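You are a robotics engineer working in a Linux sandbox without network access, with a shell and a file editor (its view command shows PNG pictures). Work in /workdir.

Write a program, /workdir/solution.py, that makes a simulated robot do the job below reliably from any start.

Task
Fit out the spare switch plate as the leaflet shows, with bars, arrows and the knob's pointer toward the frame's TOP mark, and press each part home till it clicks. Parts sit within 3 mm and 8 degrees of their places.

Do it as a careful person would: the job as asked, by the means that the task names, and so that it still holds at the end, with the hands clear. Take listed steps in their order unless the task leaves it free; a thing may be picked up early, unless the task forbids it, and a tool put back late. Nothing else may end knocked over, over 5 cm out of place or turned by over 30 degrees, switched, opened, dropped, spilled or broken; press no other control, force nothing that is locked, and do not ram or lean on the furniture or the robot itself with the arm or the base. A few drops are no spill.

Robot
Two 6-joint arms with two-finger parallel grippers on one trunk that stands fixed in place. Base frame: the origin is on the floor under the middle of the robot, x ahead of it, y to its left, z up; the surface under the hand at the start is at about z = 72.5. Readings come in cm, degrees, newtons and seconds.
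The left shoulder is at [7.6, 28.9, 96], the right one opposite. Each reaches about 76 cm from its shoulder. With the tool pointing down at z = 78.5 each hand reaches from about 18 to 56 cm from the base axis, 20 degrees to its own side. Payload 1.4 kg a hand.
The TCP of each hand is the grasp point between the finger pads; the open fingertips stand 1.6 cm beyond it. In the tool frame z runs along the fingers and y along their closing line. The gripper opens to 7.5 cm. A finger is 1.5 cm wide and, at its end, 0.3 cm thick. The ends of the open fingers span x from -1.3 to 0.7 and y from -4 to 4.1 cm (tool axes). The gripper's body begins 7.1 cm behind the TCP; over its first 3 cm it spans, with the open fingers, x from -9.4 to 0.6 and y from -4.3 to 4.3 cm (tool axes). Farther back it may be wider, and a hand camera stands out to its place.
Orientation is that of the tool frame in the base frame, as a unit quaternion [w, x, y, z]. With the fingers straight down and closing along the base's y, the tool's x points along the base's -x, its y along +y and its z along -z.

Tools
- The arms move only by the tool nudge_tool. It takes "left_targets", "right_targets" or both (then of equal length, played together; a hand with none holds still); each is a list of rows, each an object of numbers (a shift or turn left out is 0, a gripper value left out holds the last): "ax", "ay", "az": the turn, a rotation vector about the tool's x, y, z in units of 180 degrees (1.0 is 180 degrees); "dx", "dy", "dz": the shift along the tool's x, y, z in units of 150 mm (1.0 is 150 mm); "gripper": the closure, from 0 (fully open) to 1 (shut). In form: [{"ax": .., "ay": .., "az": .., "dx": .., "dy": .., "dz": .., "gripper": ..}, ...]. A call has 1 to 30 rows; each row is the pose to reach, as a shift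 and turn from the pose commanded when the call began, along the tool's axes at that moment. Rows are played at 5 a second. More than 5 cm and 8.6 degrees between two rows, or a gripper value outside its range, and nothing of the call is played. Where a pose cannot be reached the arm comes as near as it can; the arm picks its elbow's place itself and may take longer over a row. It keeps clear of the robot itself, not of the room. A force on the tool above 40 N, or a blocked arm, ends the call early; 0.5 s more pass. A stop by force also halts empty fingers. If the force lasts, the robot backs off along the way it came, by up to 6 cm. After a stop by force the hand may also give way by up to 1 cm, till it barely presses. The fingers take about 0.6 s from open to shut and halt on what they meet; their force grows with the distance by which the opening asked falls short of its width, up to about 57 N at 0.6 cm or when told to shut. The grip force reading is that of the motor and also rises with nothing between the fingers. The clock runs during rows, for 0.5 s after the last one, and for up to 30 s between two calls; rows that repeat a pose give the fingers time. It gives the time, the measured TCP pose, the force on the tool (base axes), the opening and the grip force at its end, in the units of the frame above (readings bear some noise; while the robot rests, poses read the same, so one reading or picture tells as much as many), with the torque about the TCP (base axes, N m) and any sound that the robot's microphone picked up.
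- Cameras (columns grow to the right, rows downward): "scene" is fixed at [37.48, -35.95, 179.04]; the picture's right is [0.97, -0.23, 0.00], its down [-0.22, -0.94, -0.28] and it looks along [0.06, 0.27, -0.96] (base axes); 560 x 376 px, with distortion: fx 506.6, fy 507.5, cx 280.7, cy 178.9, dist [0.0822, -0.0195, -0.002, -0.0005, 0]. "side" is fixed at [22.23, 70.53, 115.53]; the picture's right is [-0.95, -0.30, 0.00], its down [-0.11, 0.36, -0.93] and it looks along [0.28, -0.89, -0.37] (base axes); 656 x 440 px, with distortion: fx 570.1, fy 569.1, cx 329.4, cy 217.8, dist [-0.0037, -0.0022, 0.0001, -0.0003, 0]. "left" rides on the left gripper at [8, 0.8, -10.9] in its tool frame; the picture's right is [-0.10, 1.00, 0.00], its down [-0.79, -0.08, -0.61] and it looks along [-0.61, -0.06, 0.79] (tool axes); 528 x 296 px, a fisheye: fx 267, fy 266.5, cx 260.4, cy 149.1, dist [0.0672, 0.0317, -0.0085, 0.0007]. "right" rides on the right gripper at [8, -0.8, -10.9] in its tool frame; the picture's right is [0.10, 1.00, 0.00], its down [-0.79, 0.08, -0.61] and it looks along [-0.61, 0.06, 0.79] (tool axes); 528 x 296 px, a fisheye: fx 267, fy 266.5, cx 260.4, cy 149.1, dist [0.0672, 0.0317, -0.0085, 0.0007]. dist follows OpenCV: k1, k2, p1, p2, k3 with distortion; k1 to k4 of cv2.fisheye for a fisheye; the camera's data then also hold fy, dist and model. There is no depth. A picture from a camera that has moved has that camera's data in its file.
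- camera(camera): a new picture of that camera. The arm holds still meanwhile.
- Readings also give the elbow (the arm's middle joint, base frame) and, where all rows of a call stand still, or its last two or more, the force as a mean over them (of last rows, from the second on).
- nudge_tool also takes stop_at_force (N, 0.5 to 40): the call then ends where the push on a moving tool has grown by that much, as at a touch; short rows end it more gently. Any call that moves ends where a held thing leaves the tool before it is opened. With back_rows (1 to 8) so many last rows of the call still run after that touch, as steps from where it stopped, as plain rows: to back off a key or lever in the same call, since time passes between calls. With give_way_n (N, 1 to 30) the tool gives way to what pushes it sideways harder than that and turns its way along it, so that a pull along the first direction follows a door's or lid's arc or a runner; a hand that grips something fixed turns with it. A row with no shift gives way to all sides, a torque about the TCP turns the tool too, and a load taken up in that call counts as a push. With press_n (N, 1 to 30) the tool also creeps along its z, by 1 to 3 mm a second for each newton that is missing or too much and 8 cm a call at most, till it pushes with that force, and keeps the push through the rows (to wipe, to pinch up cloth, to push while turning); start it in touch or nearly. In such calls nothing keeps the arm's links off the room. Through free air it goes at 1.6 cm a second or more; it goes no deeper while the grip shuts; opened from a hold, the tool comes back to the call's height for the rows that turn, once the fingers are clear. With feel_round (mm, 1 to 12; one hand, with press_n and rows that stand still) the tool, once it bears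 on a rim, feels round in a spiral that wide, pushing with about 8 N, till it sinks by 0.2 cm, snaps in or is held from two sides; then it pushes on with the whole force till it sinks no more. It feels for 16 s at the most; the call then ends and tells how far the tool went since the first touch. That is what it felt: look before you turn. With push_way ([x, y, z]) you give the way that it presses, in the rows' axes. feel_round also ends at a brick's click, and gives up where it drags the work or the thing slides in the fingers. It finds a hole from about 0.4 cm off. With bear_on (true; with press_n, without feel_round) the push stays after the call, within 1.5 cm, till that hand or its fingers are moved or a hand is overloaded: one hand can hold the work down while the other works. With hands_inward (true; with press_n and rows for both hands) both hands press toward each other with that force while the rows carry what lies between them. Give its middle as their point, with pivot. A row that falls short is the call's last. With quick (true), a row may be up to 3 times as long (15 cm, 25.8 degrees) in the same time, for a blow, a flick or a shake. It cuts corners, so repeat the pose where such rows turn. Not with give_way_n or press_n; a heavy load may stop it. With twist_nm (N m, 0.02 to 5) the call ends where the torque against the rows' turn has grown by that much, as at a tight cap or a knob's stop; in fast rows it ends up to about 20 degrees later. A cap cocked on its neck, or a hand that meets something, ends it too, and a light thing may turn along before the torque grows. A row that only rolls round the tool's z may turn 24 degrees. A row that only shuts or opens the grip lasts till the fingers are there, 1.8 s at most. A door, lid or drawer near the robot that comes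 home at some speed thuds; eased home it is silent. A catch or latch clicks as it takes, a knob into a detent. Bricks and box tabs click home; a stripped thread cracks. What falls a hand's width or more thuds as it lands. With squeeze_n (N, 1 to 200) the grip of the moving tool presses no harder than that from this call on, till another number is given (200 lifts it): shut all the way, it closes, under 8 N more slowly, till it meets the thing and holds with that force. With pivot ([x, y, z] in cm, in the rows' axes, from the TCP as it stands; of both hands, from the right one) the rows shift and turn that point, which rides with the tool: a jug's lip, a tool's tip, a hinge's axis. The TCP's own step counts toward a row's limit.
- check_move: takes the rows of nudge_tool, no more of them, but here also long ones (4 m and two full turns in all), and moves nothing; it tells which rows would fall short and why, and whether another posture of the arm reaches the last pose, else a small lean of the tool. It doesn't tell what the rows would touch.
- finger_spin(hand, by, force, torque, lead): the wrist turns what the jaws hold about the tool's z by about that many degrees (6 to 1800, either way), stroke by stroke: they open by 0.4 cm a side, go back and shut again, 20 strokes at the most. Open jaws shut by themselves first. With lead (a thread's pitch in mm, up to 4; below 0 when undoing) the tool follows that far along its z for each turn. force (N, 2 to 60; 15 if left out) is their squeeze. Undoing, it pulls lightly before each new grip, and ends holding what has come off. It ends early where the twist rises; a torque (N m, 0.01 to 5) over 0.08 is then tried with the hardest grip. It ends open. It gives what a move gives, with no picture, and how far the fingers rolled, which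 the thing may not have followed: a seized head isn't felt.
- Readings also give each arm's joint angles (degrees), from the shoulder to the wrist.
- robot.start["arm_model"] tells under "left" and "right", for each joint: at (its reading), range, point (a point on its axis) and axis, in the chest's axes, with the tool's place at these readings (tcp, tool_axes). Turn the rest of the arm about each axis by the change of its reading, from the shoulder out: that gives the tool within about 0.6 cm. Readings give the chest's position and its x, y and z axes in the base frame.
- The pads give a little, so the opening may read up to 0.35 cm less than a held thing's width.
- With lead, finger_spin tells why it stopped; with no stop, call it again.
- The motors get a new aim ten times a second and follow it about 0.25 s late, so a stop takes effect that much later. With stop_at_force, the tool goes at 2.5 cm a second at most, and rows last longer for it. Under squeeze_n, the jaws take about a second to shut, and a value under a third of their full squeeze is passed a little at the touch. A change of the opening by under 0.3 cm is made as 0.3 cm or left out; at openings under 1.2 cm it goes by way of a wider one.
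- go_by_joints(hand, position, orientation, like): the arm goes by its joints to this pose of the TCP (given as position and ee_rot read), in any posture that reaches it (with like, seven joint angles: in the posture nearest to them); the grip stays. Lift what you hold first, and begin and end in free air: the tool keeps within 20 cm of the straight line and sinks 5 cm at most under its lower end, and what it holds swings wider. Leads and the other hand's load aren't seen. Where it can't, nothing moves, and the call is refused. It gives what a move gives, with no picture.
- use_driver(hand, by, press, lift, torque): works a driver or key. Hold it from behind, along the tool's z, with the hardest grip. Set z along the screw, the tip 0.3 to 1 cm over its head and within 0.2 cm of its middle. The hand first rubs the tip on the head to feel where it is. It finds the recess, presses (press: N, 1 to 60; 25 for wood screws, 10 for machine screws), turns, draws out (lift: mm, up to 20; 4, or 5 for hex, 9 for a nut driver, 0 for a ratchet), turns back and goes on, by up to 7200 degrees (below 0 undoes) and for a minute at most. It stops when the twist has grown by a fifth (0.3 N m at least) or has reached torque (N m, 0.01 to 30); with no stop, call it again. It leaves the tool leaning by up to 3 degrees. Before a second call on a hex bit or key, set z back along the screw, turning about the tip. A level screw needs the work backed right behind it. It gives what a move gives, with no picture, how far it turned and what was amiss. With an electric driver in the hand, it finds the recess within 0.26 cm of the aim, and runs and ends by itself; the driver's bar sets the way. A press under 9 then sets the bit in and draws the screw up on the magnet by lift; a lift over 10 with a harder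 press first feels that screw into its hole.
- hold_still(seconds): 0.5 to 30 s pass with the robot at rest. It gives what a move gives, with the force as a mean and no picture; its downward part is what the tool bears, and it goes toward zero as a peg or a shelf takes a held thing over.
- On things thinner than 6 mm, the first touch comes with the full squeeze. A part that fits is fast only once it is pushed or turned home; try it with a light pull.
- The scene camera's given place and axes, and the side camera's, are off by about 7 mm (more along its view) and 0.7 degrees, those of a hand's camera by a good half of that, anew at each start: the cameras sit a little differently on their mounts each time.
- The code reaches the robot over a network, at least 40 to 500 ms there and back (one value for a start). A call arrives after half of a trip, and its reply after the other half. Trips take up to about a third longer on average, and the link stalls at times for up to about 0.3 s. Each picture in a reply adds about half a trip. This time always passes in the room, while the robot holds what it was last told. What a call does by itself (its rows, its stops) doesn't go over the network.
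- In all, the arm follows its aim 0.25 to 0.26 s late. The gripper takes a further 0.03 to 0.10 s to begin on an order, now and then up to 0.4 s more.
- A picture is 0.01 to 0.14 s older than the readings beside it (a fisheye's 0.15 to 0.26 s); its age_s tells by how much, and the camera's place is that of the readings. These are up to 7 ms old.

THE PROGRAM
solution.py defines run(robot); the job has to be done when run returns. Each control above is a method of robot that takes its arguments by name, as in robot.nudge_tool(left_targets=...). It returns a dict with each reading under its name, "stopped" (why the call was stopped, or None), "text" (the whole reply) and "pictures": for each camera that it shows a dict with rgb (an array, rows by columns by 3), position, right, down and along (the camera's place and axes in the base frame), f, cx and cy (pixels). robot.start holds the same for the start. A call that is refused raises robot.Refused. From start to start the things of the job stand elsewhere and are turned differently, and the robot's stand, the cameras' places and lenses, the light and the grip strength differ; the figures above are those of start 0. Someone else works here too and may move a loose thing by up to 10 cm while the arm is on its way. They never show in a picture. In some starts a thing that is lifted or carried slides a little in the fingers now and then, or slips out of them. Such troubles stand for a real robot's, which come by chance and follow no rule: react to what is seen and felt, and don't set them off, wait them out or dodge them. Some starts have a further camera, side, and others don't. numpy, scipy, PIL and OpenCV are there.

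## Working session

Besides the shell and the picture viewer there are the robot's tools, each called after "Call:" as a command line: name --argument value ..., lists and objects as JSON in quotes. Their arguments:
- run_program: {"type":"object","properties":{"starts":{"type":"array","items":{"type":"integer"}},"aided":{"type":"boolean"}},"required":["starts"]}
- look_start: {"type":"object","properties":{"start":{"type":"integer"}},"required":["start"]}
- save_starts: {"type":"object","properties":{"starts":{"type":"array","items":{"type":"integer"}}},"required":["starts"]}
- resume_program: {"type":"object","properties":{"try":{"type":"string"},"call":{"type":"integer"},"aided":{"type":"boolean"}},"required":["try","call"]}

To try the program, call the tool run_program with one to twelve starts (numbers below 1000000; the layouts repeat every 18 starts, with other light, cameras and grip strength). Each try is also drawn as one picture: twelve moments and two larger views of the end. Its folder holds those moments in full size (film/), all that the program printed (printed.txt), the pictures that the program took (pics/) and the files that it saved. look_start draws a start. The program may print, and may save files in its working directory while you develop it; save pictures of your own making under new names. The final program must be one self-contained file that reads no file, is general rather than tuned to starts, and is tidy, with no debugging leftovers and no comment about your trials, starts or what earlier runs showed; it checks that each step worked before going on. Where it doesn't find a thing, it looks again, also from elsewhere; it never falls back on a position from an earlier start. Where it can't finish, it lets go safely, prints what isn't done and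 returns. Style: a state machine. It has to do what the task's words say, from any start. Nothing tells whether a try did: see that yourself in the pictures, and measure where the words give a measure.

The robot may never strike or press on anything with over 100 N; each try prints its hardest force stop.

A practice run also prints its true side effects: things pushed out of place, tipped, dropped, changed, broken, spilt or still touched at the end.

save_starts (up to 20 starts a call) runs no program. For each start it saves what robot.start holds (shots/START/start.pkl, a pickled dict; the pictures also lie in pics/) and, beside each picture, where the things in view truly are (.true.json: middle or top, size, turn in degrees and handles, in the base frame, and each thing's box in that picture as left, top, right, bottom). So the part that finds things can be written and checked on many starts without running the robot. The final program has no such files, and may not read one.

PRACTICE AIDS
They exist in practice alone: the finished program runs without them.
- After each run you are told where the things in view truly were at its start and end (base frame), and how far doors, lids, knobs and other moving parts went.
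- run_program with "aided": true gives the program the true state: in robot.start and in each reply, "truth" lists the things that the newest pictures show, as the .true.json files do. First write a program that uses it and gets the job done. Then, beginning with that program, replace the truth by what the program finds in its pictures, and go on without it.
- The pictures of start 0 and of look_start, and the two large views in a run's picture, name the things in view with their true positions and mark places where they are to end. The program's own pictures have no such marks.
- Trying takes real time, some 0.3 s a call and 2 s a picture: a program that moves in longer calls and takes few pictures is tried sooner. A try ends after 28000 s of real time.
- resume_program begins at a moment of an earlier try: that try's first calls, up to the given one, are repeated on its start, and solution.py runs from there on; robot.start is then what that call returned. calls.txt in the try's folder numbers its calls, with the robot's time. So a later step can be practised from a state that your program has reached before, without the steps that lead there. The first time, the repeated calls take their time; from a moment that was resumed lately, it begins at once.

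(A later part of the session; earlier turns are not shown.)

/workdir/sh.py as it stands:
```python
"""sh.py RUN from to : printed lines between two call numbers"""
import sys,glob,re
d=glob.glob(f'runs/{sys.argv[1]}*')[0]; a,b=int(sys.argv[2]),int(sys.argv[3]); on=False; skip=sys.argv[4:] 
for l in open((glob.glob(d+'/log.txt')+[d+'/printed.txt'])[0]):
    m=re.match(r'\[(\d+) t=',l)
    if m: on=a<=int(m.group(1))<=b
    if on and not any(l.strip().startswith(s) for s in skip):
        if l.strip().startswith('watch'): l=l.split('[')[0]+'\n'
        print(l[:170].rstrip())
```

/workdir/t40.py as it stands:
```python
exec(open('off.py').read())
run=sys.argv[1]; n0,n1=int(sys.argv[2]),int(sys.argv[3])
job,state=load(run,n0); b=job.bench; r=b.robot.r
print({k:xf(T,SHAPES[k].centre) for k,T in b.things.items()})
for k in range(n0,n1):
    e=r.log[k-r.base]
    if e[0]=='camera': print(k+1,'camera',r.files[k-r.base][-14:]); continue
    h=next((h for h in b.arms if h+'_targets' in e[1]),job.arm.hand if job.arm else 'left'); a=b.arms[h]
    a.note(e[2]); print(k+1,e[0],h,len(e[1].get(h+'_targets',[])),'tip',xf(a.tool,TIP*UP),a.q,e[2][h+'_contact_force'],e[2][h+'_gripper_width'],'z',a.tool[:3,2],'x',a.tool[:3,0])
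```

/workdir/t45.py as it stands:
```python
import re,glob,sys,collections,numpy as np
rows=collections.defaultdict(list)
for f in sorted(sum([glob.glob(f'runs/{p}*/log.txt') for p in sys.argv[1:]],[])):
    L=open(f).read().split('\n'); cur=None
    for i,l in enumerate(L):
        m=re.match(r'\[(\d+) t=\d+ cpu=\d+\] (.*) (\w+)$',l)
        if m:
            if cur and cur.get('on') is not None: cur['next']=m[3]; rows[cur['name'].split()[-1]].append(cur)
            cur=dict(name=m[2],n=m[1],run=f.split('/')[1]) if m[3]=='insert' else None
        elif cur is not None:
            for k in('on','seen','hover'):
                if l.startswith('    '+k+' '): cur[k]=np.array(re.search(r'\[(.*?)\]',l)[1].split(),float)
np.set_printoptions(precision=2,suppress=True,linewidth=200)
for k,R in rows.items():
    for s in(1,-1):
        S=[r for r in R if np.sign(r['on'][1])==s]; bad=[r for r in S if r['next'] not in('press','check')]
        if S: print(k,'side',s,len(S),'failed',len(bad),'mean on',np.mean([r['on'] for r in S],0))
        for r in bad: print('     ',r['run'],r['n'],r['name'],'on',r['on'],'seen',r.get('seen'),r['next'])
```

Call:
run_program --starts '[92,110,87,91,57,97,58,54,59,60,45,46]'

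```text
start 92: the program ran to its end; ended at 790 s after 440 calls; force stops 0; side effects: none; picture: runs/041_start92/film.png
truly, at the start (base frame, cm): socket module middle [50.1, -19.2, 74.1], turned 60.0 degrees; fan regulator middle [41.4, 19.8, 74.5], turned 29.0 degrees; blank module middle [73.0, 8.1, 73.5], turned -178.0 degrees; blue switch module middle [43.3, 4.2, 73.5], turned -85.0 degrees; blue barred rocker middle [70.2, -13.6, 74.6], turned -65.0 degrees; yellow switch module middle [74.5, 20.0, 73.5], turned 49.0 degrees; yellow barred rocker middle [65.9, -4.1, 74.6], turned -65.0 degrees; red switch module middle [58.9, 3.6, 73.5], turned -57.0 degrees; red barred rocker middle [68.1, -8.9, 74.6], turned -65.0 degrees; regulator knob middle [33.9, 20.8, 73.2], turned -62.0 degrees; socket guard middle [46.0, 10.9, 73.6], turned -60.0 degrees; plate cover middle [64.3, 24.4, 75.7], turned -86.0 degrees; cover rest middle [64.3, 24.4, 73.9], turned -86.0 degrees; rocker board middle [68.1, -8.9, 73.5], turned -65.0 degrees
truly, at the end (base frame, cm): socket module middle [53.0, 29.5, 75.7], turned -89.0 degrees; fan regulator middle [53.0, 22.8, 76.2], turned -90.0 degrees; blank module middle [73.0, 8.1, 73.5], turned -178.0 degrees; blue switch module middle [53.0, 26.2, 75.9], turned -90.0 degrees; blue barred rocker middle [70.2, -13.6, 74.6], turned -65.0 degrees; yellow switch module middle [79.5, 32.1, 73.5], turned -42.0 degrees; yellow barred rocker middle [65.9, -4.1, 74.6], turned -65.0 degrees; red switch module middle [58.9, 3.6, 73.5], turned -57.0 degrees; red barred rocker middle [68.1, -8.9, 74.6], turned -65.0 degrees; regulator knob middle [33.9, 20.8, 73.2], turned -62.0 degrees; socket guard middle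 [46.0, 10.9, 73.6], turned -60.0 degrees; plate cover middle [64.3, 24.4, 75.7], turned -85.0 degrees; cover rest middle [64.3, 24.4, 73.9], turned -86.0 degrees; switch plate leaflet middle [92.6, 21.0, 85.8], turned -98.0 degrees
blue switch @178: sv lk gr ca in ca in(219) ca(232) in(237) pr * ck
yellow switch @265: sv lk gr FETCH(270) lk sv(287) lk(292) gr FETCH(296) lk(309) sv(312) lk(317) gr(320) FETCH(320) lk(332) SWEEP(335) <yellow switch: it is not to be found> RECOVER(397) sv(397) lk(402) gr(405) FETCH(405) lk(418) sv(421) lk(426) gr(429) FETCH(429) lk(440) <STOPPED>

start 110: the program ran to its end; ended at 781 s after 435 calls; force stops 0; side effects: none; picture: runs/041_start110/film.png
truly, at the start (base frame, cm): socket module middle [50.1, -19.2, 74.1], turned 60.0 degrees; fan regulator middle [41.4, 19.8, 74.5], turned 29.0 degrees; blank module middle [73.0, 8.1, 73.5], turned -178.0 degrees; blue switch module middle [43.3, 4.3, 73.5], turned -85.0 degrees; blue barred rocker middle [70.2, -13.6, 74.6], turned -65.0 degrees; yellow switch module middle [74.5, 20.1, 73.5], turned 49.0 degrees; yellow barred rocker middle [65.9, -4.1, 74.6], turned -65.0 degrees; red switch module middle [58.9, 3.6, 73.5], turned -57.0 degrees; red barred rocker middle [68.1, -8.8, 74.6], turned -65.0 degrees; regulator knob middle [33.9, 20.8, 73.2], turned -62.0 degrees; socket guard middle [45.9, 10.9, 73.6], turned -60.0 degrees; plate cover middle [64.3, 24.4, 75.7], turned -86.0 degrees; rocker board middle [68.1, -8.8, 73.5], turned -65.0 degrees; cover rest middle [64.3, 24.4, 73.9], turned -86.0 degrees
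truly, at the end (base frame, cm): socket module middle [53.0, 29.6, 75.7], turned -90.0 degrees; fan regulator middle [53.0, 22.8, 76.2], turned -90.0 degrees; blank module middle [73.0, 8.1, 73.5], turned -178.0 degrees; blue switch module middle [53.0, 26.2, 75.9], turned -90.0 degrees; blue barred rocker middle [70.2, -13.6, 74.6], turned -65.0 degrees; yellow switch module middle [78.2, 32.2, 73.5], turned 7.0 degrees; yellow barred rocker middle [65.9, -4.1, 74.6], turned -65.0 degrees; red switch module middle [58.9, 3.6, 73.5], turned -57.0 degrees; red barred rocker middle [68.1, -8.8, 74.6], turned -65.0 degrees; regulator knob middle [33.9, 20.8, 73.2], turned -62.0 degrees; socket guard middle [45.9, 10.9, 73.6], turned -60.0 degrees; plate cover middle [64.3, 24.4, 75.7], turned -86.0 degrees; cover rest middle [64.3, 24.4, 73.9], turned -86.0 degrees; switch plate leaflet middle [92.6, 21.0, 85.8], turned -98.0 degrees
blue switch @174: sv lk gr ca in ca in(214) ca(225) in(230) pr * ck
yellow switch @257: sv lk gr FETCH(262) lk sv(279) lk(284) gr FETCH(287) lk(301) sv(304) lk(309) gr(312) FETCH(312) lk(325) SWEEP(328) <yellow switch: it is not to be found> RECOVER(386) sv(386) lk(391) gr(394) FETCH(394) lk(408) sv(411) lk(416) gr(419) FETCH(419) lk(435) <STOPPED>

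start 87: the program ran to its end; ended at 2325 s after 1149 calls; force stops 1, the hardest at 41 N; side effects: none; picture: runs/041_start87/film.png
truly, at the start (base frame, cm): socket module middle [33.0, -16.9, 74.1], turned -19.0 degrees; fan regulator middle [41.0, 13.4, 74.5], turned 37.0 degrees; blank module middle [29.6, -32.4, 73.5], turned 152.0 degrees; blue switch module middle [30.1, -9.1, 73.5], turned 39.0 degrees; blue barred rocker middle [58.5, -38.7, 74.6], turned -110.0 degrees; yellow switch module middle [42.7, -19.9, 73.5], turned -83.0 degrees; yellow barred rocker middle [62.0, -29.0, 74.6], turned -110.0 degrees; red switch module middle [45.3, -31.0, 73.5], turned -52.0 degrees; red barred rocker middle [60.2, -33.8, 74.6], turned -110.0 degrees; regulator knob middle [55.5, 16.9, 73.2], turned -94.0 degrees; socket guard middle [67.2, -20.8, 73.6], turned -36.0 degrees; plate cover middle [62.1, -2.1, 75.7], turned -85.0 degrees; rocker board middle [60.2, -33.8, 73.5], turned -110.0 degrees; cover rest middle [62.1, -2.1, 73.9], turned -85.0 degrees
truly, at the end (base frame, cm): socket module middle [48.0, 4.5, 75.7], turned -91.0 degrees; fan regulator middle [48.0, -2.2, 76.2], turned -90.0 degrees; blank module middle [48.0, -10.1, 75.7], turned -90.0 degrees; blue switch module middle [48.0, 1.2, 75.9], turned -90.0 degrees; blue barred rocker middle [48.0, 1.2, 77.7], turned -89.0 degrees; yellow switch module middle [48.0, -5.6, 75.9], turned -91.0 degrees; yellow barred rocker middle [48.0, -5.6, 77.7], turned -91.0 degrees; red switch module middle [48.0, -7.8, 75.9], turned -91.0 degrees; red barred rocker middle [48.0, -7.8, 77.7], turned -92.0 degrees; regulator knob middle [48.0, -2.2, 78.1], turned -94.0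 degrees; socket guard middle [48.0, 4.5, 77.7], turned -89.0 degrees; plate cover middle [48.0, -2.2, 76.9], turned -90.0 degrees
socket @47: sv lk gr ca <socket: stopped in row 7 (right hand): the held thing left the tool> RECOVER(70) sv(71) lk sv(79) lk(84) SWEEP(87) lk(112) gr ca sd lk(138) gr(141) ca(152) sd(157) lk(162) gr(165) ca(176) in(181) pr * ck
blue switch @261: sv lk gr ca sd lk gr ca ca(306) in ca(323) sd(329) lk(334) gr(338) ca(350) in(355) pr * ck
blank @511: sv lk gr ca sd lk gr ca in {566 {'stopped in row 15 (right hand)': 'the force on the tool pass} <blank: stopped in row 15 (right hand): the force on the tool passed its limit at 41 N (the> RECOVER(566) ca(568) in(574) pr * ck
blue rocker @661: sv lk gr ca ga in ca ga(735) in(745) pr * ck
red rocker @847: sv lk gr ca ga in ca ga(899) in(909) pr * ck
guard @936: sv lk gr sv(946) lk gr ca sd lk(978) gr(981) ca ga in pr * ck
knob @1043: sv lk gr ca ga in ca ga(1098) in(1114) pr * ck
None @1146: FIN(1146) <The switch plate is fitted out.>

start 91: the program ran to its end; ended at 2350 s after 1112 calls; force stops 0; side effects: none; picture: runs/041_start91/film.png
truly, at the start (base frame, cm): socket module middle [40.5, -20.4, 74.1], turned 91.0 degrees; fan regulator middle [43.8, 22.1, 74.5], turned -97.0 degrees; blank module middle [45.6, -42.4, 73.5], turned -137.0 degrees; blue switch module middle [47.0, -12.3, 73.5], turned 58.0 degrees; blue barred rocker middle [66.0, -40.8, 74.6], turned -77.0 degrees; yellow switch module middle [49.6, -28.4, 73.5], turned 82.0 degrees; yellow barred rocker middle [63.6, -30.6, 74.6], turned -77.0 degrees; red switch module middle [61.8, -21.1, 73.5], turned -140.0 degrees; red barred rocker middle [64.8, -35.7, 74.6], turned -77.0 degrees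; regulator knob middle [37.2, 1.1, 73.2], turned -98.0 degrees; socket guard middle [54.5, -15.0, 73.6], turned 136.0 degrees; plate cover middle [66.7, -0.5, 75.7], turned -92.0 degrees
truly, at the end (base frame, cm): socket module middle [53.0, 9.5, 75.7], turned -90.0 degrees; fan regulator middle [53.0, 2.8, 76.2], turned -90.0 degrees; blank module middle [53.0, -5.1, 75.7], turned -90.0 degrees; blue switch module middle [53.0, 6.2, 75.9], turned 91.0 degrees; blue barred rocker middle [53.0, 6.2, 77.7], turned -88.0 degrees; yellow switch module middle [53.0, -0.6, 75.9], turned -89.0 degrees; yellow barred rocker middle [53.0, -0.6, 77.7], turned -89.0 degrees; red switch module middle [53.0, -2.9, 75.9], turned -90.0 degrees; red barred rocker middle [53.0, -2.9, 77.7], turned -90.0 degrees; regulator knob middle [53.0, 2.8, 78.1], turned -92.0 degrees; socket guard middle [53.0, 9.5, 77.7], turned -89.0 degrees; plate cover middle [53.0, 2.8, 76.9], turned -90.0 degrees
blue switch @178: sv lk gr ca sd lk gr ca sd(229) lk(234) gr(238) ca(249) in pr * ck
guard @812: sv lk gr ca sd lk gr ca ga in ca(898) ga(903) in(916) ca(936) ga(942) in(952) pr * ck
knob @986: sv lk gr ca ga in ca sd lk gr ca(1063) ga(1070) in(1080) pr * ck
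None @1109: FIN(1109) <The switch plate is fitted out.>

start 57: the program ran to its end; ended at 2203 s after 1163 calls; force stops 0; side effects: none; picture: runs/041_start57/film.png
truly, at the start (base frame, cm): socket module middle [53.8, -17.2, 74.1], turned -89.0 degrees; fan regulator middle [43.0, -2.2, 74.5], turned -136.0 degrees; blank module middle [57.8, -25.5, 73.5], turned 16.0 degrees; blue switch module middle [34.0, -18.8, 73.5], turned -40.0 degrees; blue barred rocker middle [64.9, -34.6, 74.6], turned -96.0 degrees; yellow switch module middle [50.0, -27.7, 73.5], turned -50.0 degrees; yellow barred rocker middle [66.0, -24.3, 74.6], turned -96.0 degrees; red switch module middle [36.4, -41.2, 73.5], turned 45.0 degrees; red barred rocker middle [65.4, -29.4, 74.6], turned -96.0 degrees; regulator knob middle [48.1, 26.9, 73.2], turned -166.0 degrees; socket guard middle [60.5, -10.7, 73.6], turned -150.0 degrees; plate cover middle [64.1, 6.7, 75.7], turned -85.0 degrees; cover rest middle [64.1, 6.7, 73.9], turned -85.0 degrees
truly, at the end (base frame, cm): socket module middle [53.0, 9.5, 75.7], turned -90.0 degrees; fan regulator middle [53.0, 2.8, 76.2], turned -89.0 degrees; blank module middle [53.0, -5.1, 75.7], turned -90.0 degrees; blue switch module middle [53.0, 6.2, 75.9], turned 91.0 degrees; blue barred rocker middle [53.0, 6.2, 77.7], turned -90.0 degrees; yellow switch module middle [53.0, -0.6, 75.9], turned -89.0 degrees; yellow barred rocker middle [53.0, -0.6, 77.7], turned -90.0 degrees; red switch module middle [53.0, -2.9, 75.9], turned -90.0 degrees; red barred rocker middle [67.4, -26.7, 74.5], turned -116.0 degrees; regulator knob middle [48.1, 26.9, 73.2], turned -166.0 degrees; socket guard middle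 [60.5, -10.7, 73.6], turned -150.0 degrees; plate cover middle [53.0, 2.8, 76.9], turned -90.0 degrees
blue switch @176: sv lk gr ca in ca in(220) pr * ck
red switch @300: sv lk sv(306) lk gr ca sd lk(336) gr ca ca(355) in pr * ck
cover @444: sv lk gr ca ca in pr * ck
yellow rocker @615: sv lk gr <yellow rocker: the fingers do not get round it> RECOVER(651) sv(652) lk gr <yellow rocker: the fingers did not shut on it as they should> RECOVER(669) sv(670) lk(672) gr(675) <yellow rocker: the fingers did not shut on it as they should> RECOVER(692) sv(693) lk(695) gr(698) ca ga in ca sd lk(769) gr(773) ca(786) ga(794) in(806) pr * ck
red rocker @834: sv lk gr <red rocker: the fingers did not shut on it as they should> RECOVER(853) sv(854) lk gr <red rocker: the fingers did not shut on it as they should> RECOVER(876) sv(877) lk(879) SWEEP(882) <red rocker: it is not to be found> RECOVER(938) sv(938) lk(943) sv(946) lk(951) sv(955) SWEEP(964) <red rocker: it is not to be found> RECOVER(1021) sv(1021) lk(1026) sv(1030) SWEEP(1039) <red rocker: it is not to be found> RECOVER(1097) sv(1097) lk(1102) SWEEP(1105) <red rocker: it is not to be found> RECOVER(1163) <STOPPED>

start 97: the program ran to its end; ended at 1963 s after 1020 calls; force stops 0; side effects: none; picture: runs/041_start97/film.png
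truly, at the start (base frame, cm): socket module middle [38.7, 15.4, 74.1], turned -156.0 degrees; fan regulator middle [31.1, 19.3, 74.5], turned 146.0 degrees; blank module middle [63.2, -19.4, 73.5], turned 82.0 degrees; blue switch module middle [44.8, -10.7, 73.5], turned -50.0 degrees; blue barred rocker middle [55.6, -29.7, 74.6], turned -88.0 degrees; yellow switch module middle [39.0, -1.1, 73.5], turned 16.0 degrees; yellow barred rocker middle [55.3, -19.3, 74.6], turned -88.0 degrees; red switch module middle [36.8, -12.3, 73.5], turned -12.0 degrees; red barred rocker middle [55.4, -24.5, 74.6], turned -88.0 degrees; regulator knob middle [70.7, 3.7, 73.2], turned -46.0 degrees; socket guard middle [38.4, 7.0, 73.6], turned -127.0 degrees; plate cover middle [59.1, 19.5, 75.7], turned -84.0 degrees; rocker board middle [55.4, -24.5, 73.5], turned -88.0 degrees; cover rest middle [59.1, 19.5, 73.9], turned -84.0 degrees
truly, at the end (base frame, cm): socket module middle [48.0, 19.5, 75.7], turned -90.0 degrees; fan regulator middle [48.0, 12.8, 76.2], turned -90.0 degrees; blank module middle [48.0, 4.9, 75.7], turned -90.0 degrees; blue switch module middle [48.0, 16.2, 75.9], turned -89.0 degrees; blue barred rocker middle [48.0, 16.1, 77.7], turned -89.0 degrees; yellow switch module middle [48.0, 9.4, 75.9], turned -90.0 degrees; yellow barred rocker middle [48.0, 9.4, 77.7], turned -89.0 degrees; red switch module middle [48.0, 7.2, 75.9], turned 90.0 degrees; red barred rocker middle [48.0, 7.2, 77.7], turned -90.0 degrees; regulator knob middle [48.0, 12.8, 78.1], turned -90.0 degrees; socket guard middle [48.0, 19.5, 77.7], turned -89.0 degrees; plate cover middle [48.0, 12.8, 76.9], turned -90.0 degrees
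regulator @104: sv SWEEP(113) lk gr ca in pr * ck
blank @413: sv lk gr ca sd lk gr ca sd(462) lk(467) gr(470) ca(482) in pr * ck
knob @910: sv lk gr FETCH(915) lk gr ca sd lk(955) gr(958) ca ga in pr * ck
None @1017: FIN(1017) <The switch plate is fitted out.>

start 58: the program ran to its end; ended at 1280 s after 798 calls; force stops 0; side effects: none; picture: runs/041_start58/film.png
truly, at the start (base frame, cm): socket module middle [45.4, -14.7, 74.1], turned -114.0 degrees; fan regulator middle [49.7, 22.7, 74.5], turned -161.0 degrees; blank module middle [37.5, -31.6, 73.5], turned -94.0 degrees; blue switch module middle [67.2, -12.5, 73.5], turned -43.0 degrees; blue barred rocker middle [67.4, -36.6, 74.6], turned -97.0 degrees; yellow switch module middle [48.0, -30.7, 73.5], turned 150.0 degrees; yellow barred rocker middle [68.6, -26.3, 74.6], turned -97.0 degrees; red switch module middle [33.3, -12.1, 73.5], turned -28.0 degrees; red barred rocker middle [68.0, -31.4, 74.6], turned -97.0 degrees; regulator knob middle [55.8, 18.4, 73.2], turned -14.0 degrees; socket guard middle [33.3, -40.6, 73.6], turned -178.0 degrees; plate cover middle [62.1, 7.4, 75.7], turned -96.0 degrees; cover rest middle [62.1, 7.4, 73.9], turned -96.0 degrees; cream towel middle [61.4, -63.7, 74.3], its own corners [[50.8, -68.3, 73.0], [59.9, -71.4, 73.0], [73.3, -75.0, 72.9], [52.8, -64.1, 78.2]], 32% lying open
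truly, at the end (base frame, cm): socket module middle [48.0, 9.5, 75.7], turned -90.0 degrees; fan regulator middle [48.0, 2.8, 76.2], turned -90.0 degrees; blank module middle [48.0, -5.1, 75.7], turned -90.0 degrees; blue switch module middle [48.0, 6.2, 75.9], turned 90.0 degrees; blue barred rocker middle [67.4, -36.6, 74.6], turned -97.0 degrees; yellow switch module middle [48.0, -0.6, 75.9], turned -90.0 degrees; yellow barred rocker middle [68.6, -26.3, 74.6], turned -97.0 degrees; red switch module middle [48.0, -2.8, 75.9], turned -90.0 degrees; red barred rocker middle [68.0, -31.4, 74.6], turned -97.0 degrees; regulator knob middle [55.8, 18.4, 73.2], turned -14.0 degrees; socket guard middle [33.3, -40.6, 73.6], turned -178.0 degrees; plate cover middle [48.0, 2.8, 76.9], turned -90.0 degrees
blue switch @178: sv lk gr ca sd lk gr ca sd(227) lk(232) gr(235) ca(247) in pr * ck
blue rocker @546: sv lk sv(552) lk sv(560) SWEEP(569) <blue rocker: it is not to be found> RECOVER(626) sv(626) lk(631) sv(634) SWEEP(643) <blue rocker: it is not to be found> RECOVER(701) sv(701) lk(706) gr sv(715) SWEEP(724) <blue rocker: it is not to be found> RECOVER(781) sv(781) lk(786) sv(789) lk(794) {795 {'right hand out of reach, approached as far as the arm can': } gr FETCH(798) <blue rocker: no hand can reach it> RECOVER(798) sv(798) <STOPPED>

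start 54: the program ran to its end; ended at 1856 s after 1088 calls; force stops 0; side effects: none; picture: runs/041_start54/film.png
truly, at the start (base frame, cm): socket module middle [68.8, -11.0, 74.1], turned -146.0 degrees; fan regulator middle [50.2, 25.2, 74.5], turned 58.0 degrees; blank module middle [50.5, -18.2, 73.5], turned 106.0 degrees; blue switch module middle [31.9, -9.7, 73.5], turned 118.0 degrees; blue barred rocker middle [61.3, -34.3, 74.6], turned -75.0 degrees; yellow switch module middle [59.7, -16.2, 73.5], turned -145.0 degrees; yellow barred rocker middle [58.5, -24.3, 74.6], turned -75.0 degrees; red switch module middle [37.6, -25.4, 73.5], turned -12.0 degrees; red barred rocker middle [59.9, -29.3, 74.6], turned -75.0 degrees; regulator knob middle [39.6, -0.6, 73.2], turned -130.0 degrees; socket guard middle [47.3, -36.2, 73.6], turned -168.0 degrees; plate cover middle [63.3, 7.1, 75.7], turned -81.0 degrees; rocker board middle [59.9, -29.3, 73.5], turned -75.0 degrees
truly, at the end (base frame, cm): socket module middle [48.0, 14.5, 75.7], turned -90.0 degrees; fan regulator middle [48.0, 7.8, 76.2], turned -90.0 degrees; blank module middle [48.0, -0.1, 75.7], turned -90.0 degrees; blue switch module middle [48.0, 11.2, 75.9], turned 90.0 degrees; blue barred rocker middle [48.0, 11.2, 77.7], turned -90.0 degrees; yellow switch module middle [48.0, 4.4, 75.9], turned -90.0 degrees; yellow barred rocker middle [48.0, 4.4, 77.7], turned -89.0 degrees; red switch module middle [48.0, 2.2, 75.9], turned -91.0 degrees; red barred rocker middle [48.0, 2.2, 77.7], turned -89.0 degrees; regulator knob middle [48.0, 7.8, 78.1], turned -86.0 degrees; socket guard middle [48.0, 14.5, 77.7], turned -88.0 degrees; plate cover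 middle [48.0, 7.8, 76.9], turned -90.0 degrees
yellow switch @253: sv lk gr ca sd lk gr ca sd(302) lk(307) gr(310) ca(321) in pr * ck
guard @823: sv lk gr ca sd lk gr sv(861) lk(866) gr(869) ca ga in ca(913) ga(918) in(928) ca(941) sd(948) lk(953) gr(958) ca(971) ga(977) in(988) pr * ck
None @1085: FIN(1085) <The switch plate is fitted out.>

start 59: the program ran to its end; ended at 1757 s after 1061 calls; force stops 0; side effects: none; picture: runs/041_start59/film.png
truly, at the start (base frame, cm): socket module middle [36.1, 12.3, 74.1], turned 35.0 degrees; fan regulator middle [41.2, 22.1, 74.5], turned -151.0 degrees; blank module middle [42.6, -15.4, 73.5], turned 121.0 degrees; blue switch module middle [58.1, -33.5, 73.5], turned -90.0 degrees; blue barred rocker middle [56.4, -22.4, 74.6], turned -118.0 degrees; yellow switch module middle [32.3, -9.0, 73.5], turned 47.0 degrees; yellow barred rocker middle [61.2, -13.2, 74.6], turned -118.0 degrees; red switch module middle [39.1, -0.5, 73.5], turned -97.0 degrees; red barred rocker middle [58.8, -17.8, 74.6], turned -118.0 degrees; regulator knob middle [34.2, 21.5, 73.2], turned 173.0 degrees; socket guard middle [45.1, -36.2, 73.6], turned 11.0 degrees; plate cover middle [59.6, 6.1, 75.7], turned -94.0 degrees; cover rest middle [59.6, 6.1, 73.9], turned -94.0 degrees; rocker board middle [58.8, -17.8, 73.5], turned -118.0 degrees
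truly, at the end (base frame, cm): socket module middle [48.0, 14.5, 75.7], turned -90.0 degrees; fan regulator middle [48.0, 7.8, 76.2], turned -90.0 degrees; blank module middle [48.0, -0.1, 75.7], turned -90.0 degrees; blue switch module middle [48.0, 11.2, 75.9], turned -90.0 degrees; blue barred rocker middle [48.0, 11.2, 77.7], turned -89.0 degrees; yellow switch module middle [48.0, 4.4, 75.9], turned 90.0 degrees; yellow barred rocker middle [48.0, 4.4, 77.7], turned -89.0 degrees; red switch module middle [48.0, 2.2, 75.9], turned 90.0 degrees; red barred rocker middle [48.0, 2.2, 77.7], turned -89.0 degrees; regulator knob middle [48.0, 7.8, 78.1], turned -95.0 degrees; socket guard middle [48.0, 14.5, 77.7], turned -89.0 degrees; plate cover middle [48.0, 7.8, 76.9], turned -90.0 degrees
blue switch @149: sv lk gr ca sd lk sv(182) lk(188) gr ca in pr * ck
red switch @316: sv lk gr ca sd lk gr ca sd(361) lk(366) gr(369) ca(380) in pr * ck
yellow rocker @637: sv lk gr ca sd lk gr ca ga in ca(711) ga(716) in(729) pr * ck
red rocker @757: sv lk gr ca ga in ca ga(813) in(823) ca(836) sd lk gr ca(864) ga(869) in(879) pr * ck
None @1058: FIN(1058) <The switch plate is fitted out.>

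start 60: the program ran to its end; ended at 1638 s after 976 calls; force stops 0; side effects: none; picture: runs/041_start60/film.png
truly, at the start (base frame, cm): socket module middle [38.4, -22.3, 74.1], turned -98.0 degrees; fan regulator middle [37.8, 14.0, 74.5], turned -71.0 degrees; blank module middle [33.9, -5.5, 73.5], turned -60.0 degrees; blue switch module middle [60.2, -13.3, 73.5], turned -9.0 degrees; blue barred rocker middle [60.1, -30.5, 74.6], turned -83.0 degrees; yellow switch module middle [42.3, -35.7, 73.5], turned 172.0 degrees; yellow barred rocker middle [58.8, -20.2, 74.6], turned -83.0 degrees; red switch module middle [49.1, -18.6, 73.5], turned -46.0 degrees; red barred rocker middle [59.4, -25.3, 74.6], turned -83.0 degrees; regulator knob middle [55.8, 29.5, 73.2], turned 101.0 degrees; socket guard middle [48.1, -10.1, 73.6], turned -51.0 degrees; plate cover middle [63.9, 11.3, 75.7], turned -105.0 degrees; rocker board middle [59.4, -25.3, 73.5], turned -83.0 degrees; cover rest middle [63.9, 11.3, 73.9], turned -105.0 degrees
truly, at the end (base frame, cm): socket module middle [48.0, 14.5, 75.7], turned -90.0 degrees; fan regulator middle [48.0, 7.8, 76.2], turned -90.0 degrees; blank module middle [48.0, -0.1, 75.7], turned 90.0 degrees; blue switch module middle [48.0, 11.2, 75.9], turned -90.0 degrees; blue barred rocker middle [48.0, 11.2, 77.7], turned -90.0 degrees; yellow switch module middle [48.0, 4.4, 75.9], turned -89.0 degrees; yellow barred rocker middle [48.0, 4.4, 77.7], turned -89.0 degrees; red switch module middle [48.0, 2.2, 75.9], turned -90.0 degrees; red barred rocker middle [48.0, 2.2, 77.7], turned -90.0 degrees; regulator knob middle [48.0, 7.8, 78.1], turned -87.0 degrees; socket guard middle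 [48.0, 14.6, 77.7], turned -89.0 degrees; plate cover middle [48.0, 7.8, 76.9], turned -90.0 degrees
None @0: CAL(0) <setting up: the frame is not to be seen> RECOVER(22) CAL(22)
regulator @145: sv lk sv(150) lk gr ca in pr * ck
red switch @357: sv lk gr ca ca in ca(402) sd lk gr ca(428) in(433) pr * ck
None @973: FIN(973) <The switch plate is fitted out.>

start 45: the program ran to its end; ended at 1571 s after 911 calls; force stops 0; side effects: none; picture: runs/041_start45/film.png
truly, at the start (base frame, cm): socket module middle [37.8, 9.5, 74.1], turned 118.0 degrees; fan regulator middle [54.6, 30.0, 74.5], turned -115.0 degrees; blank module middle [41.0, -21.8, 73.5], turned 110.0 degrees; blue switch module middle [38.3, -6.4, 73.5], turned 89.0 degrees; blue barred rocker middle [56.7, -33.0, 74.6], turned -109.0 degrees; yellow switch module middle [36.9, -31.9, 73.5], turned -164.0 degrees; yellow barred rocker middle [60.1, -23.1, 74.6], turned -109.0 degrees; red switch module middle [32.6, -14.2, 73.5], turned -110.0 degrees; red barred rocker middle [58.4, -28.0, 74.6], turned -109.0 degrees; regulator knob middle [48.0, 26.5, 73.2], turned 127.0 degrees; socket guard middle [55.2, -15.0, 73.6], turned -22.0 degrees; plate cover middle [59.3, 7.7, 75.7], turned -89.0 degrees; cover rest middle [59.3, 7.7, 73.9], turned -89.0 degrees; rocker board middle [58.4, -28.0, 73.5], turned -109.0 degrees; cream towel middle [61.4, -58.7, 74.3], its own corners [[50.8, -63.3, 73.0], [59.9, -66.4, 73.0], [73.3, -70.0, 72.9], [52.8, -59.1, 78.2]], 32% lying open
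truly, at the end (base frame, cm): socket module middle [48.0, 14.5, 75.7], turned -90.0 degrees; fan regulator middle [48.0, 7.8, 76.2], turned -90.0 degrees; blank module middle [48.0, -0.1, 75.7], turned -90.0 degrees; blue switch module middle [48.0, 11.2, 75.9], turned -89.0 degrees; blue barred rocker middle [48.0, 11.1, 77.7], turned -89.0 degrees; yellow switch module middle [48.0, 4.4, 75.9], turned 90.0 degrees; yellow barred rocker middle [48.0, 4.4, 77.7], turned -91.0 degrees; red switch module middle [48.0, 2.2, 75.9], turned 90.0 degrees; red barred rocker middle [48.0, 2.2, 77.7], turned -91.0 degrees; regulator knob middle [48.0, 7.8, 78.1], turned -95.0 degrees; socket guard middle [48.0, 14.5, 77.7], turned -87.0 degrees; plate cover middle [48.0, 7.8, 76.9], turned -90.0 degrees
blue switch @149: sv lk gr ca sd lk gr ca in pr {225 {'stopped in row 2 (left hand)': 'the arm was blocked (hand on} ck pr(230) * ck(241)
None @908: FIN(908) <The switch plate is fitted out.>

start 46: the program ran to its end; ended at 1849 s after 1069 calls; force stops 0; side effects: none; picture: runs/041_start46/film.png
truly, at the start (base frame, cm): socket module middle [27.8, -25.1, 74.1], turned 147.0 degrees; fan regulator middle [30.8, 16.2, 74.5], turned 23.0 degrees; blank module middle [48.6, -20.9, 73.5], turned -74.0 degrees; blue switch module middle [44.4, -32.2, 73.5], turned -35.0 degrees; blue barred rocker middle [54.3, -39.1, 74.6], turned -118.0 degrees; yellow switch module middle [62.3, -8.7, 73.5], turned -41.0 degrees; yellow barred rocker middle [59.2, -29.9, 74.6], turned -118.0 degrees; red switch module middle [51.4, -13.2, 73.5], turned 159.0 degrees; red barred rocker middle [56.8, -34.5, 74.6], turned -118.0 degrees; regulator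 knob middle [34.2, 6.5, 73.2], turned 91.0 degrees; socket guard middle [38.0, -20.6, 73.6], turned 133.0 degrees; plate cover middle [59.1, 8.4, 75.7], turned -96.0 degrees; rocker board middle [56.8, -34.5, 73.5], turned -118.0 degrees; cover rest middle [59.1, 8.4, 73.9], turned -96.0 degrees
truly, at the end (base frame, cm): socket module middle [48.0, 9.5, 75.7], turned -90.0 degrees; fan regulator middle [48.0, 2.8, 76.2], turned -90.0 degrees; blank module middle [48.0, -5.1, 75.7], turned 90.0 degrees; blue switch module middle [48.0, 6.2, 75.9], turned -90.0 degrees; blue barred rocker middle [48.0, 6.2, 77.7], turned -89.0 degrees; yellow switch module middle [48.0, -0.6, 75.9], turned -89.0 degrees; yellow barred rocker middle [48.0, -0.6, 77.7], turned -89.0 degrees; red switch module middle [48.0, -2.8, 75.9], turned 89.0 degrees; red barred rocker middle [48.0, -2.8, 77.7], turned -91.0 degrees; regulator knob middle [48.0, 2.8, 78.1], turned -94.0 degrees; socket guard middle [48.0, 9.5, 77.7], turned -88.0 degrees; plate cover middle [48.0, 2.8, 76.9], turned -90.0 degrees
regulator @124: sv lk gr <regulator: stopped in row 5 (left hand): the held thing left the tool> RECOVER(140) sv(142) lk sv(150) lk(156) gr ca in(175) pr * ck
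yellow switch @278: sv lk gr ca sd lk gr ca sd(326) lk(331) gr(334) ca(345) in ca(367) in(372) pr * ck
red switch @402: sv lk gr ca sd lk gr ca in ca(463) sd(468) lk(473) gr(476) ca(487) in(492) pr * ck
blue rocker @659: sv lk gr ca sd lk gr ca ga in ca(738) ga(744) in(754) pr * ck
None @1066: FIN(1066) <The switch plate is fitted out.>
```

```bash
cd /workdir; python3 sh.py 041_start92 265 336 | grep -v settle | cut -c1-190; python3 sh.py 041_start110 257 330 | grep -v settle | cut -c1-190; python3 t45.py 041
```

```text
[265 t=437 cpu=37] blue switch choose
[265 t=437 cpu=37] yellow switch survey
    recheck yellow switch:0.59/0.03 knob:0.69/0.2 red switch:0.74/0.01 yellow rocker:0.75/0.01
[267 t=440 cpu=37] yellow switch look
    observe yellow switch [('yellow switch', 0.87, 0.97), ('yellow switch', 0.87, 0.97), ('yellow rocker', 0.25, 0.63)]
    around [('rest', 0.81, 96), ('cover', 0.73, 268)]
    camera [-0.03  0.01 -0.07 -0.14 -0.08  0.06]
[270 t=444 cpu=39] yellow switch grasp
[270 t=444 cpu=40] yellow switch fetch
    drag left [-11.94  80.83  38.13  16.82 -12.16  86.66] [-4.17 23.64  0.  ] 0
    observe yellow switch [('yellow switch', 0.84, 0.92)]
    around [('rest', 0.61, 51), ('cover', 0.63, 78)]
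    camera [-0.05  0.02 -0.09  0.04  0.23  0.04]
    dragged [-4.23 23.55 -0.19] [-2.6, -1.3, -0.3]
[283 t=479 cpu=42] yellow switch look
    observe yellow switch [('yellow switch', -0.38, 0.06), ('yellow switch', -0.39, 0.0), ('yellow rocker', -0.41, 0.0)]
[287 t=483 cpu=43] yellow switch survey
    recheck yellow rocker:0.71/0.01 red switch:0.75/0.01 knob:0.75/0.15 red switch:0.75/0.01
    yellow switch 0.8139614354458853
[292 t=492 cpu=44] yellow switch look
    observe yellow switch [('yellow switch', 0.73, 0.85), ('yellow switch', 0.73, 0.85), ('yellow rocker', 0.3, 0.62)]
    around [('rest', 0.98, 52), ('cover', 0.83, 146)]
    camera [ 0.01 -0.01 -0.04 -0.02 -0.05 -0.  ]
[296 t=501 cpu=45] yellow switch grasp
[296 t=501 cpu=46] yellow switch fetch
    drag left [ -5.43  82.64  34.55  23.17   5.85 -95.07] [-2.95 16.74  0.  ] 0
    observe yellow switch [('yellow switch', 0.86, 0.97)]
    around [('rest', 1.0, 42), ('cover', 0.67, 83)]
    camera [-0.02 -0.04  0.14 -0.42  0.16 -0.05]
    dragged [-3.   16.66 -0.31] [2.4, 0.2, -0.8]
[309 t=538 cpu=49] yellow switch look
    observe yellow switch [('yellow switch', -0.39, 0.09), ('yellow switch', -0.39, 0.05), ('yellow rocker', -0.4, 0.03)]
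[312 t=540 cpu=50] yellow switch survey
    recheck yellow rocker:0.71/0.01 yellow rocker:0.73/0.0 red switch:0.74/0.0 knob:0.75/0.15
    yellow switch 0.8702050956796716
[317 t=549 cpu=51] yellow switch look
    observe yellow switch [('yellow switch', 0.84, 0.95), ('yellow switch', 0.84, 0.95), ('yellow rocker', 0.3, 0.57)]
    around [('rest', 0.85, 39), ('cover', 0.84, 204)]
    camera [ 0.02 -0.02  0.19  0.25 -0.05 -0.04]
[320 t=558 cpu=52] yellow switch grasp
[320 t=558 cpu=53] yellow switch fetch
    drag left [ -5.69  83.56  32.37  22.   -18.18  92.32] [-4.17 23.64  0.  ] 0
    observe yellow switch [('yellow switch', 0.83, 0.92)]
    around [('rest', 0.85, 20), ('cover', 0.99, 99)]
    camera [-0.03  0.05 -0.08  0.24  0.01  0.02]
    dragged [-3.99 23.62  0.51] [3.3, 0.6, -0.1]
[332 t=592 cpu=56] yellow switch look
    observe yellow switch [('yellow switch', -0.38, 0.12), ('yellow switch', -0.39, 0.05), ('yellow rocker', -0.33, 0.11)]
[335 t=595 cpu=57] yellow switch sweep
yellow switch: it is not to be found
[257 t=427 cpu=37] blue switch choose
[257 t=427 cpu=37] yellow switch survey
    recheck yellow rocker:0.6/0.02 knob:0.68/0.02 yellow switch:0.69/0.02 red rocker:0.74/0.03
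[259 t=430 cpu=37] yellow switch look
    observe yellow switch [('yellow switch', 0.83, 0.94), ('yellow switch', 0.83, 0.94), ('yellow rocker', 0.47, 0.63)]
    around [('rest', 0.8, 99), ('cover', 0.78, 308)]
    camera [ 0.   -0.    0.08  0.21  0.01  0.03]
[262 t=434 cpu=38] yellow switch grasp
[262 t=434 cpu=39] yellow switch fetch
    drag left [-11.77  85.83  28.01  21.88 -11.78  85.69] [-4.17 23.64  0.  ] 0
    observe yellow switch [('yellow switch', 0.81, 0.88)]
    around [('rest', 0.59, 58), ('cover', 0.86, 111)]
    camera [-0.04  0.   -0.17 -0.08  0.19  0.01]
    dragged [-4.24 23.7  -0.14] [-10.5, -3.1, 1.6]
[276 t=473 cpu=42] yellow switch look
    observe yellow switch [('yellow switch', -0.39, 0.1), ('yellow switch', -0.39, 0.0), ('yellow rocker', -0.41, 0.0)]
[279 t=477 cpu=43] yellow switch survey
    recheck yellow rocker:0.57/0.03 yellow rocker:0.58/0.04 red rocker:0.73/0.03 guard:0.73/0.02
    yellow switch 0.7495066548621994
[284 t=486 cpu=43] yellow switch look
    observe yellow switch [('yellow switch', 0.81, 0.92), ('yellow switch', 0.78, 0.9), ('yellow rocker', 0.47, 0.68)]
    around [('rest', 1.0, 35), ('cover', 0.8, 175)]
    camera [ 0.02 -0.01 -0.02 -0.15 -0.12 -0.01]
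[287 t=493 cpu=45] yellow switch grasp
[287 t=493 cpu=45] yellow switch fetch
    drag left [ -3.23  83.7   31.78  19.18 -17.48  76.98] [-8.21 22.55  0.  ] 0
    observe yellow switch [('yellow switch', 0.91, 0.99)]
    around [('rest', 0.86, 43), ('cover', 0.95, 93)]
    camera [-0.04  0.05 -0.09  0.32  0.06 -0.  ]
    dragged [-8.04 22.5  -0.33] [4.2, 0.9, -1.1]
[301 t=529 cpu=48] yellow switch look
    observe yellow switch [('yellow switch', -0.33, 0.27), ('yellow switch', -0.39, 0.0), ('yellow rocker', -0.4, 0.13)]
[304 t=532 cpu=49] yellow switch survey
    recheck yellow rocker:0.62/0.01 yellow rocker:0.63/0.02 blue rocker:0.64/0.06 guard:0.72/0.02
    yellow switch 0.7678467678356125
[309 t=541 cpu=50] yellow switch look
    observe yellow switch [('yellow switch', 0.84, 0.95), ('yellow switch', 0.84, 0.95), ('yellow rocker', 0.43, 0.61)]
    around [('rest', 0.92, 24), ('cover', 0.92, 91)]
    camera [ 0.02 -0.02  0.08 -0.06 -0.02 -0.06]
[312 t=549 cpu=51] yellow switch grasp
[312 t=549 cpu=52] yellow switch fetch
    drag left [ -3.43  82.66  34.65  16.09 -12.58  75.97] [-5.81 15.97  0.  ] 0
    observe yellow switch [('yellow switch', 0.75, 0.85)]
    around [('rest', 0.67, 15), ('cover', 0.9, 49)]
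    camera [-0.03 -0.02 -0.07 -0.21  0.17  0.02]
    dragged [-5.67 16.07 -0.53] [8.5, 1.8, -2.9]
[325 t=581 cpu=55] yellow switch look
    observe yellow switch [('yellow switch', -0.38, 0.12), ('yellow switch', -0.39, 0.09), ('yellow rocker', -0.35, 0.14)]
[328 t=584 cpu=56] yellow switch sweep
yellow switch: it is not to be found
socket side 1 5 failed 0 mean on [ 0.37  0.41  2.47  4.73 -4.75  0.2 ]
socket side -1 7 failed 0 mean on [ 0.31 -0.11  2.47 -4.07 -4.6  -0.26]
regulator side 1 5 failed 0 mean on [ 0.42  0.31  2.38  3.03 -4.78  0.  ]
regulator side -1 7 failed 0 mean on [ 0.37 -0.17  2.4  -4.26 -4.65 -0.25]
switch side 1 20 failed 5 mean on [-0.    0.3   2.38  4.5  -0.03 -0.07]
      041_start110 195 blue switch on [ 0.01  0.1   2.95  3.98  6.53 -0.34] seen [ 0.56 -1.87  2.49 -3.32 -1.31 -1.32] carry
      041_start46 350 yellow switch on [-0.33  0.08  2.52  4.14  7.43 -0.23] seen [ 0.03 -2.08  2.36 -3.02  1.52  0.07] carry
      041_start57 202 blue switch on [ 0.16  0.5   2.45  4.98 -7.41  0.07] seen [ 0.07 -0.02  1.77  0.73 -2.45  0.01] carry
      041_start92 200 blue switch on [-0.09  0.05  2.71  3.65  6.59 -0.63] seen [ 0.64 -1.77  2.28 -3.31 -2.06 -0.74] carry
      041_start92 219 blue switch on [ 0.15  0.44  2.77  4.95 -7.12 -0.04] seen [ 0.39 -0.69  2.01 -0.51 -2.94  0.07] carry
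switch side -1 21 failed 4 mean on [ 0.03 -0.37  2.34 -4.65  2.67  0.13]
      041_start110 214 blue switch on [ 0.18 -0.1   2.57 -4.05 -7.04 -0.21] seen [-0.13  1.75  2.87  3.18 -2.42  1.05] carry
      041_start46 451 red switch on [ 0.02 -0.59  2.56 -5.35  6.59  0.29] seen [ 0.1  -0.05  1.8  -0.19 -1.52 -0.18] carry
      041_start60 387 red switch on [ 0.32 -0.1   2.39 -4.13 -7.53 -0.23] seen [ 0.26  1.34  2.03  2.09 -2.22 -0.1 ] carry
      041_start87 312 blue switch on [ 0.16 -0.22  2.11 -4.34 -7.1  -0.29] seen [ 0.28  1.12  1.95  1.54 -2.25 -0.36] carry
blank side 1 6 failed 1 mean on [-0.11  0.19  2.27  4.3   4.67 -0.19]
      041_start87 558 blank on [-0.12  0.25  2.25  4.4   6.89 -0.63] seen None recover
blank side -1 5 failed 0 mean on [-0.03 -0.37  2.24 -4.6   4.02  0.13]
cover side 1 5 failed 0 mean on [  0.69   0.32   0.97 -10.57   1.93   0.17]
cover side -1 5 failed 0 mean on [-0.63 -0.34  0.9  10.48 -1.94  0.2 ]
rocker side 1 15 failed 5 mean on [-0.05  0.61  0.3  -4.09 -1.8  -0.05]
      041_start46 726 blue rocker on [-0.32  0.53  0.25 -4.11 -9.09 -0.38] seen [ 0.1  -0.02  0.34  2.2   0.2   0.35] carry
      041_start59 700 yellow rocker on [-0.32  0.62  0.37 -4.   -9.21 -0.41] seen [ 0.59 -0.35  0.38  1.29  0.64  0.19] carry
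      041_start59 793 red rocker on [ 0.25  0.68  0.38 -4.05  8.96  0.58] seen [-0.09  0.14  0.47  1.17 -0.29 -0.77] carry
      041_start59 823 red rocker on [ 0.2   0.63  0.39 -4.22  9.43  0.28] seen [-0.17  0.31  0.42  1.72  0.   -0.85] carry
      041_start87 883 red rocker on [ 0.46  0.59  0.3  -4.15  9.46  0.71] seen [-0.09  0.34  0.47  0.78  1.37 -0.91] carry
rocker side -1 18 failed 2 mean on [-0.2  -0.37  0.38  4.72 -3.89  0.15]
      041_start57 747 yellow rocker on [-0.46 -0.42  0.61  4.78 -8.69  0.28] seen [0.23 0.95 0.44 1.08 0.5  0.09] carry
      041_start87 712 blue rocker on [-0.46 -0.53  0.33  4.72 -8.9   0.49] seen [ 0.33  0.68  0.34 -0.92  0.72  0.23] carry
guard side -1 12 failed 4 mean on [ 0.03 -0.28  0.67 -5.5  -0.14 -0.03]
      041_start54 898 guard on [ 0.   -0.22  0.6  -5.44 -0.22 -0.2 ] seen [-0.39  0.84  0.52  1.63 -0.92  0.68] carry
      041_start54 928 guard on [ 0.03 -0.26  1.07 -5.56 -0.32 -0.34] seen [ 0.09  0.02  0.46 -0.11 -1.23 -0.85] carry
      041_start91 879 guard on [-0.05 -0.44  0.54 -5.67 -0.03 -0.17] seen [-0.1   0.32  0.52  0.83 -0.83  0.9 ] carry
      041_start91 916 guard on [ 0.02 -0.2   0.51 -5.26 -0.06 -0.03] seen [-0.06  0.32  0.58  1.17 -0.9   1.07] carry
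knob side 1 5 failed 0 mean on [ 0.01  0.55  0.82 -3.57 -0.05  0.11]
knob side -1 5 failed 2 mean on [ 0.11 -0.3   0.83  4.41 -0.27 -0.1 ]
      041_start87 1075 knob on [ 0.07 -0.27  0.72  4.15 -0.27 -0.29] seen [ 0.37  0.47  0.84  1.59 -0.75 -0.39] carry
      041_start91 1025 knob on [ 0.31 -0.15  1.02  4.72 -0.65 -0.2 ] seen [ 0.21 -0.07  0.82  0.71 -0.91 -0.7 ] carry
```

```bash
cd /workdir; python3 t40.py 041_start92 270 288; cat mo.py
```

```text
{'rest': array([63.48, 24.25, 73.9 ]), 'cover': array([63.53, 24.2 , 75.6 ]), 'frame': array([52.07, 22.7 , 74.48]), 'board': array([67.07, -8.96, 73.55]), 'guard': array([45.06, 10.9 , 73.5 ]), 'blue rocker': array([ 69.36, -13.67,  74.56]), 'yellow rocker': array([64.99, -4.2 , 74.56]), 'red switch': array([57.96,  3.49, 73.53]), 'red rocker': array([67.18, -8.94, 74.56]), 'blank': array([71.98,  7.98, 73.51]), 'knob': array([32.95, 20.57, 73.24]), 'socket': array([52.07, 29.45, 75.64]), 'regulator': array([52.07, 22.7 , 76.07]), 'blue switch': array([52.07, 26.08, 75.84]), 'yellow switch': array([73.7 , 19.98, 73.53])}
271 nudge_tool left 9 tip [74.15 15.94 79.16] [-12.08  74.61  39.8   21.04 -11.71  86.86] [-4.5, -0.3, 0.6] 7.51 z [ 0.63 -0.33 -0.71] x [ 0.27  0.94 -0.2 ]
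272 nudge_tool left 15 tip [74.06 16.03 78.67] [-11.96  75.08  39.71  21.08 -11.95  87.  ] [-2.0, 0.5, 0.7] 7.51 z [ 0.62 -0.33 -0.71] x [ 0.27  0.94 -0.2 ]
273 hold_still left 0 tip [74.06 16.03 78.67] [-11.96  75.08  39.71  21.08 -11.95  87.  ] [-2.3, 0.1, 0.5] 7.51 z [ 0.62 -0.33 -0.71] x [ 0.27  0.94 -0.2 ]
274 hold_still left 0 tip [74.07 16.03 78.68] [-11.96  75.11  39.61  21.15 -11.95  87.01] [-0.6, 0.5, 0.1] 7.51 z [ 0.62 -0.33 -0.71] x [ 0.27  0.94 -0.2 ]
275 camera s/315_left.png
276 nudge_tool left 4 tip [74.12 16.05 78.69] [-11.92  75.04  39.9   20.7  -12.01  86.99] [1.1, 0.2, -0.8] 0.0 z [ 0.62 -0.33 -0.71] x [ 0.27  0.94 -0.2 ]
277 nudge_tool left 17 tip [74.36 15.83 75.6 ] [-11.92  79.77  37.45  18.32 -12.5   86.63] [3.2, 0.8, -0.9] 0.0 z [ 0.62 -0.34 -0.71] x [ 0.27  0.94 -0.21]
278 hold_still left 0 tip [74.35 15.83 75.58] [-11.93  79.88  37.19  18.6  -12.45  86.73] [0.7, 0.4, 0.0] 0.0 z [ 0.62 -0.34 -0.71] x [ 0.27  0.94 -0.21]
279 hold_still left 0 tip [74.35 15.83 75.58] [-11.93  79.88  37.19  18.6  -12.45  86.73] [0.0, -0.8, -0.2] 0.0 z [ 0.62 -0.34 -0.71] x [ 0.27  0.94 -0.21]
280 nudge_tool left 5 tip [74.33 15.78 74.01] [-12.    81.67  37.3   16.5  -12.36  86.59] [-2.4, 0.7, 0.3] 0.0 z [ 0.62 -0.34 -0.7 ] x [ 0.27  0.94 -0.21]
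281 nudge_tool left 30 tip [71.42 31.89 73.94] [  4.5   69.34  62.21   8.14 -23.63  99.65] [2.6, -0.8, -0.3] 0.0 z [ 0.62 -0.34 -0.71] x [ 0.28  0.94 -0.21]
282 nudge_tool left 11 tip [70.06 39.37 74.18] [ 12.67  68.85  62.02  11.85 -28.73 106.82] [-2.6, -1.3, -0.3] 0.0 z [ 0.62 -0.34 -0.71] x [ 0.28  0.94 -0.21]
283 nudge_tool left 5 tip [70.06 39.17 78.25] [ 12.48  63.83  62.07  16.83 -28.67 106.65] [3.4, -0.4, -3.4] 0.0 z [ 0.62 -0.34 -0.71] x [ 0.28  0.94 -0.21]
284 nudge_tool left 7 tip [65.32 45.14 78.9 ] [  9.59  53.41  87.91  -5.67   2.38 110.1 ] [1.8, 0.5, -1.0] 7.51 z [ 0.67  0.17 -0.72] x [0.03 0.97 0.25]
285 hold_still left 0 tip [65.32 45.14 78.9 ] [  9.6   53.4   87.82  -5.49   2.31 110.09] [2.6, 0.8, -1.2] 7.51 z [ 0.67  0.17 -0.72] x [0.03 0.97 0.25]
286 hold_still left 0 tip [65.32 45.14 78.9 ] [  9.6   53.4   87.82  -5.49   2.31 110.09] [2.3, 0.1, -1.5] 7.51 z [ 0.67  0.17 -0.72] x [0.03 0.97 0.25]
287 camera s/328_left.png
288 hold_still left 0 tip [65.32 45.13 78.91] [  9.59  53.39  87.83  -5.48   2.32 110.08] [1.6, 1.5, -1.1] 7.51 z [ 0.67  0.17 -0.72] x [0.03 0.97 0.25]
import sys,glob,cv2,numpy as np
d=glob.glob(f'runs/{sys.argv[1]}*')[0]; ims=[]
for a in sys.argv[2:]:
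    if a[0]=='p':
        f=sorted(glob.glob(f'{d}/pics/*{a[1:]}_*.png'))[0]; im=cv2.imread(f); im=(np.clip(im/255*1.4,0,1)**.75*255).astype(np.uint8); im=cv2.resize(im,None,fx=2,fy=2,interpolation=cv2.INTER_CUBIC)[:470,150:900]
    else: im=cv2.imread(f'{d}/o{int(a):04d}.jpg')
    if im is None: print('no',a); continue
    im=cv2.resize(im,(600,376),interpolation=cv2.INTER_AREA); cv2.putText(im,a,(5,22),0,.7,(0,255,255),2); ims.append(im)
while len(ims)%2 and len(ims)>1: ims.append(ims[0]*0)
cv2.imwrite('v/mo.jpg',np.vstack([np.hstack(ims[i:i+2]) for i in range(0,len(ims),2)]))
```

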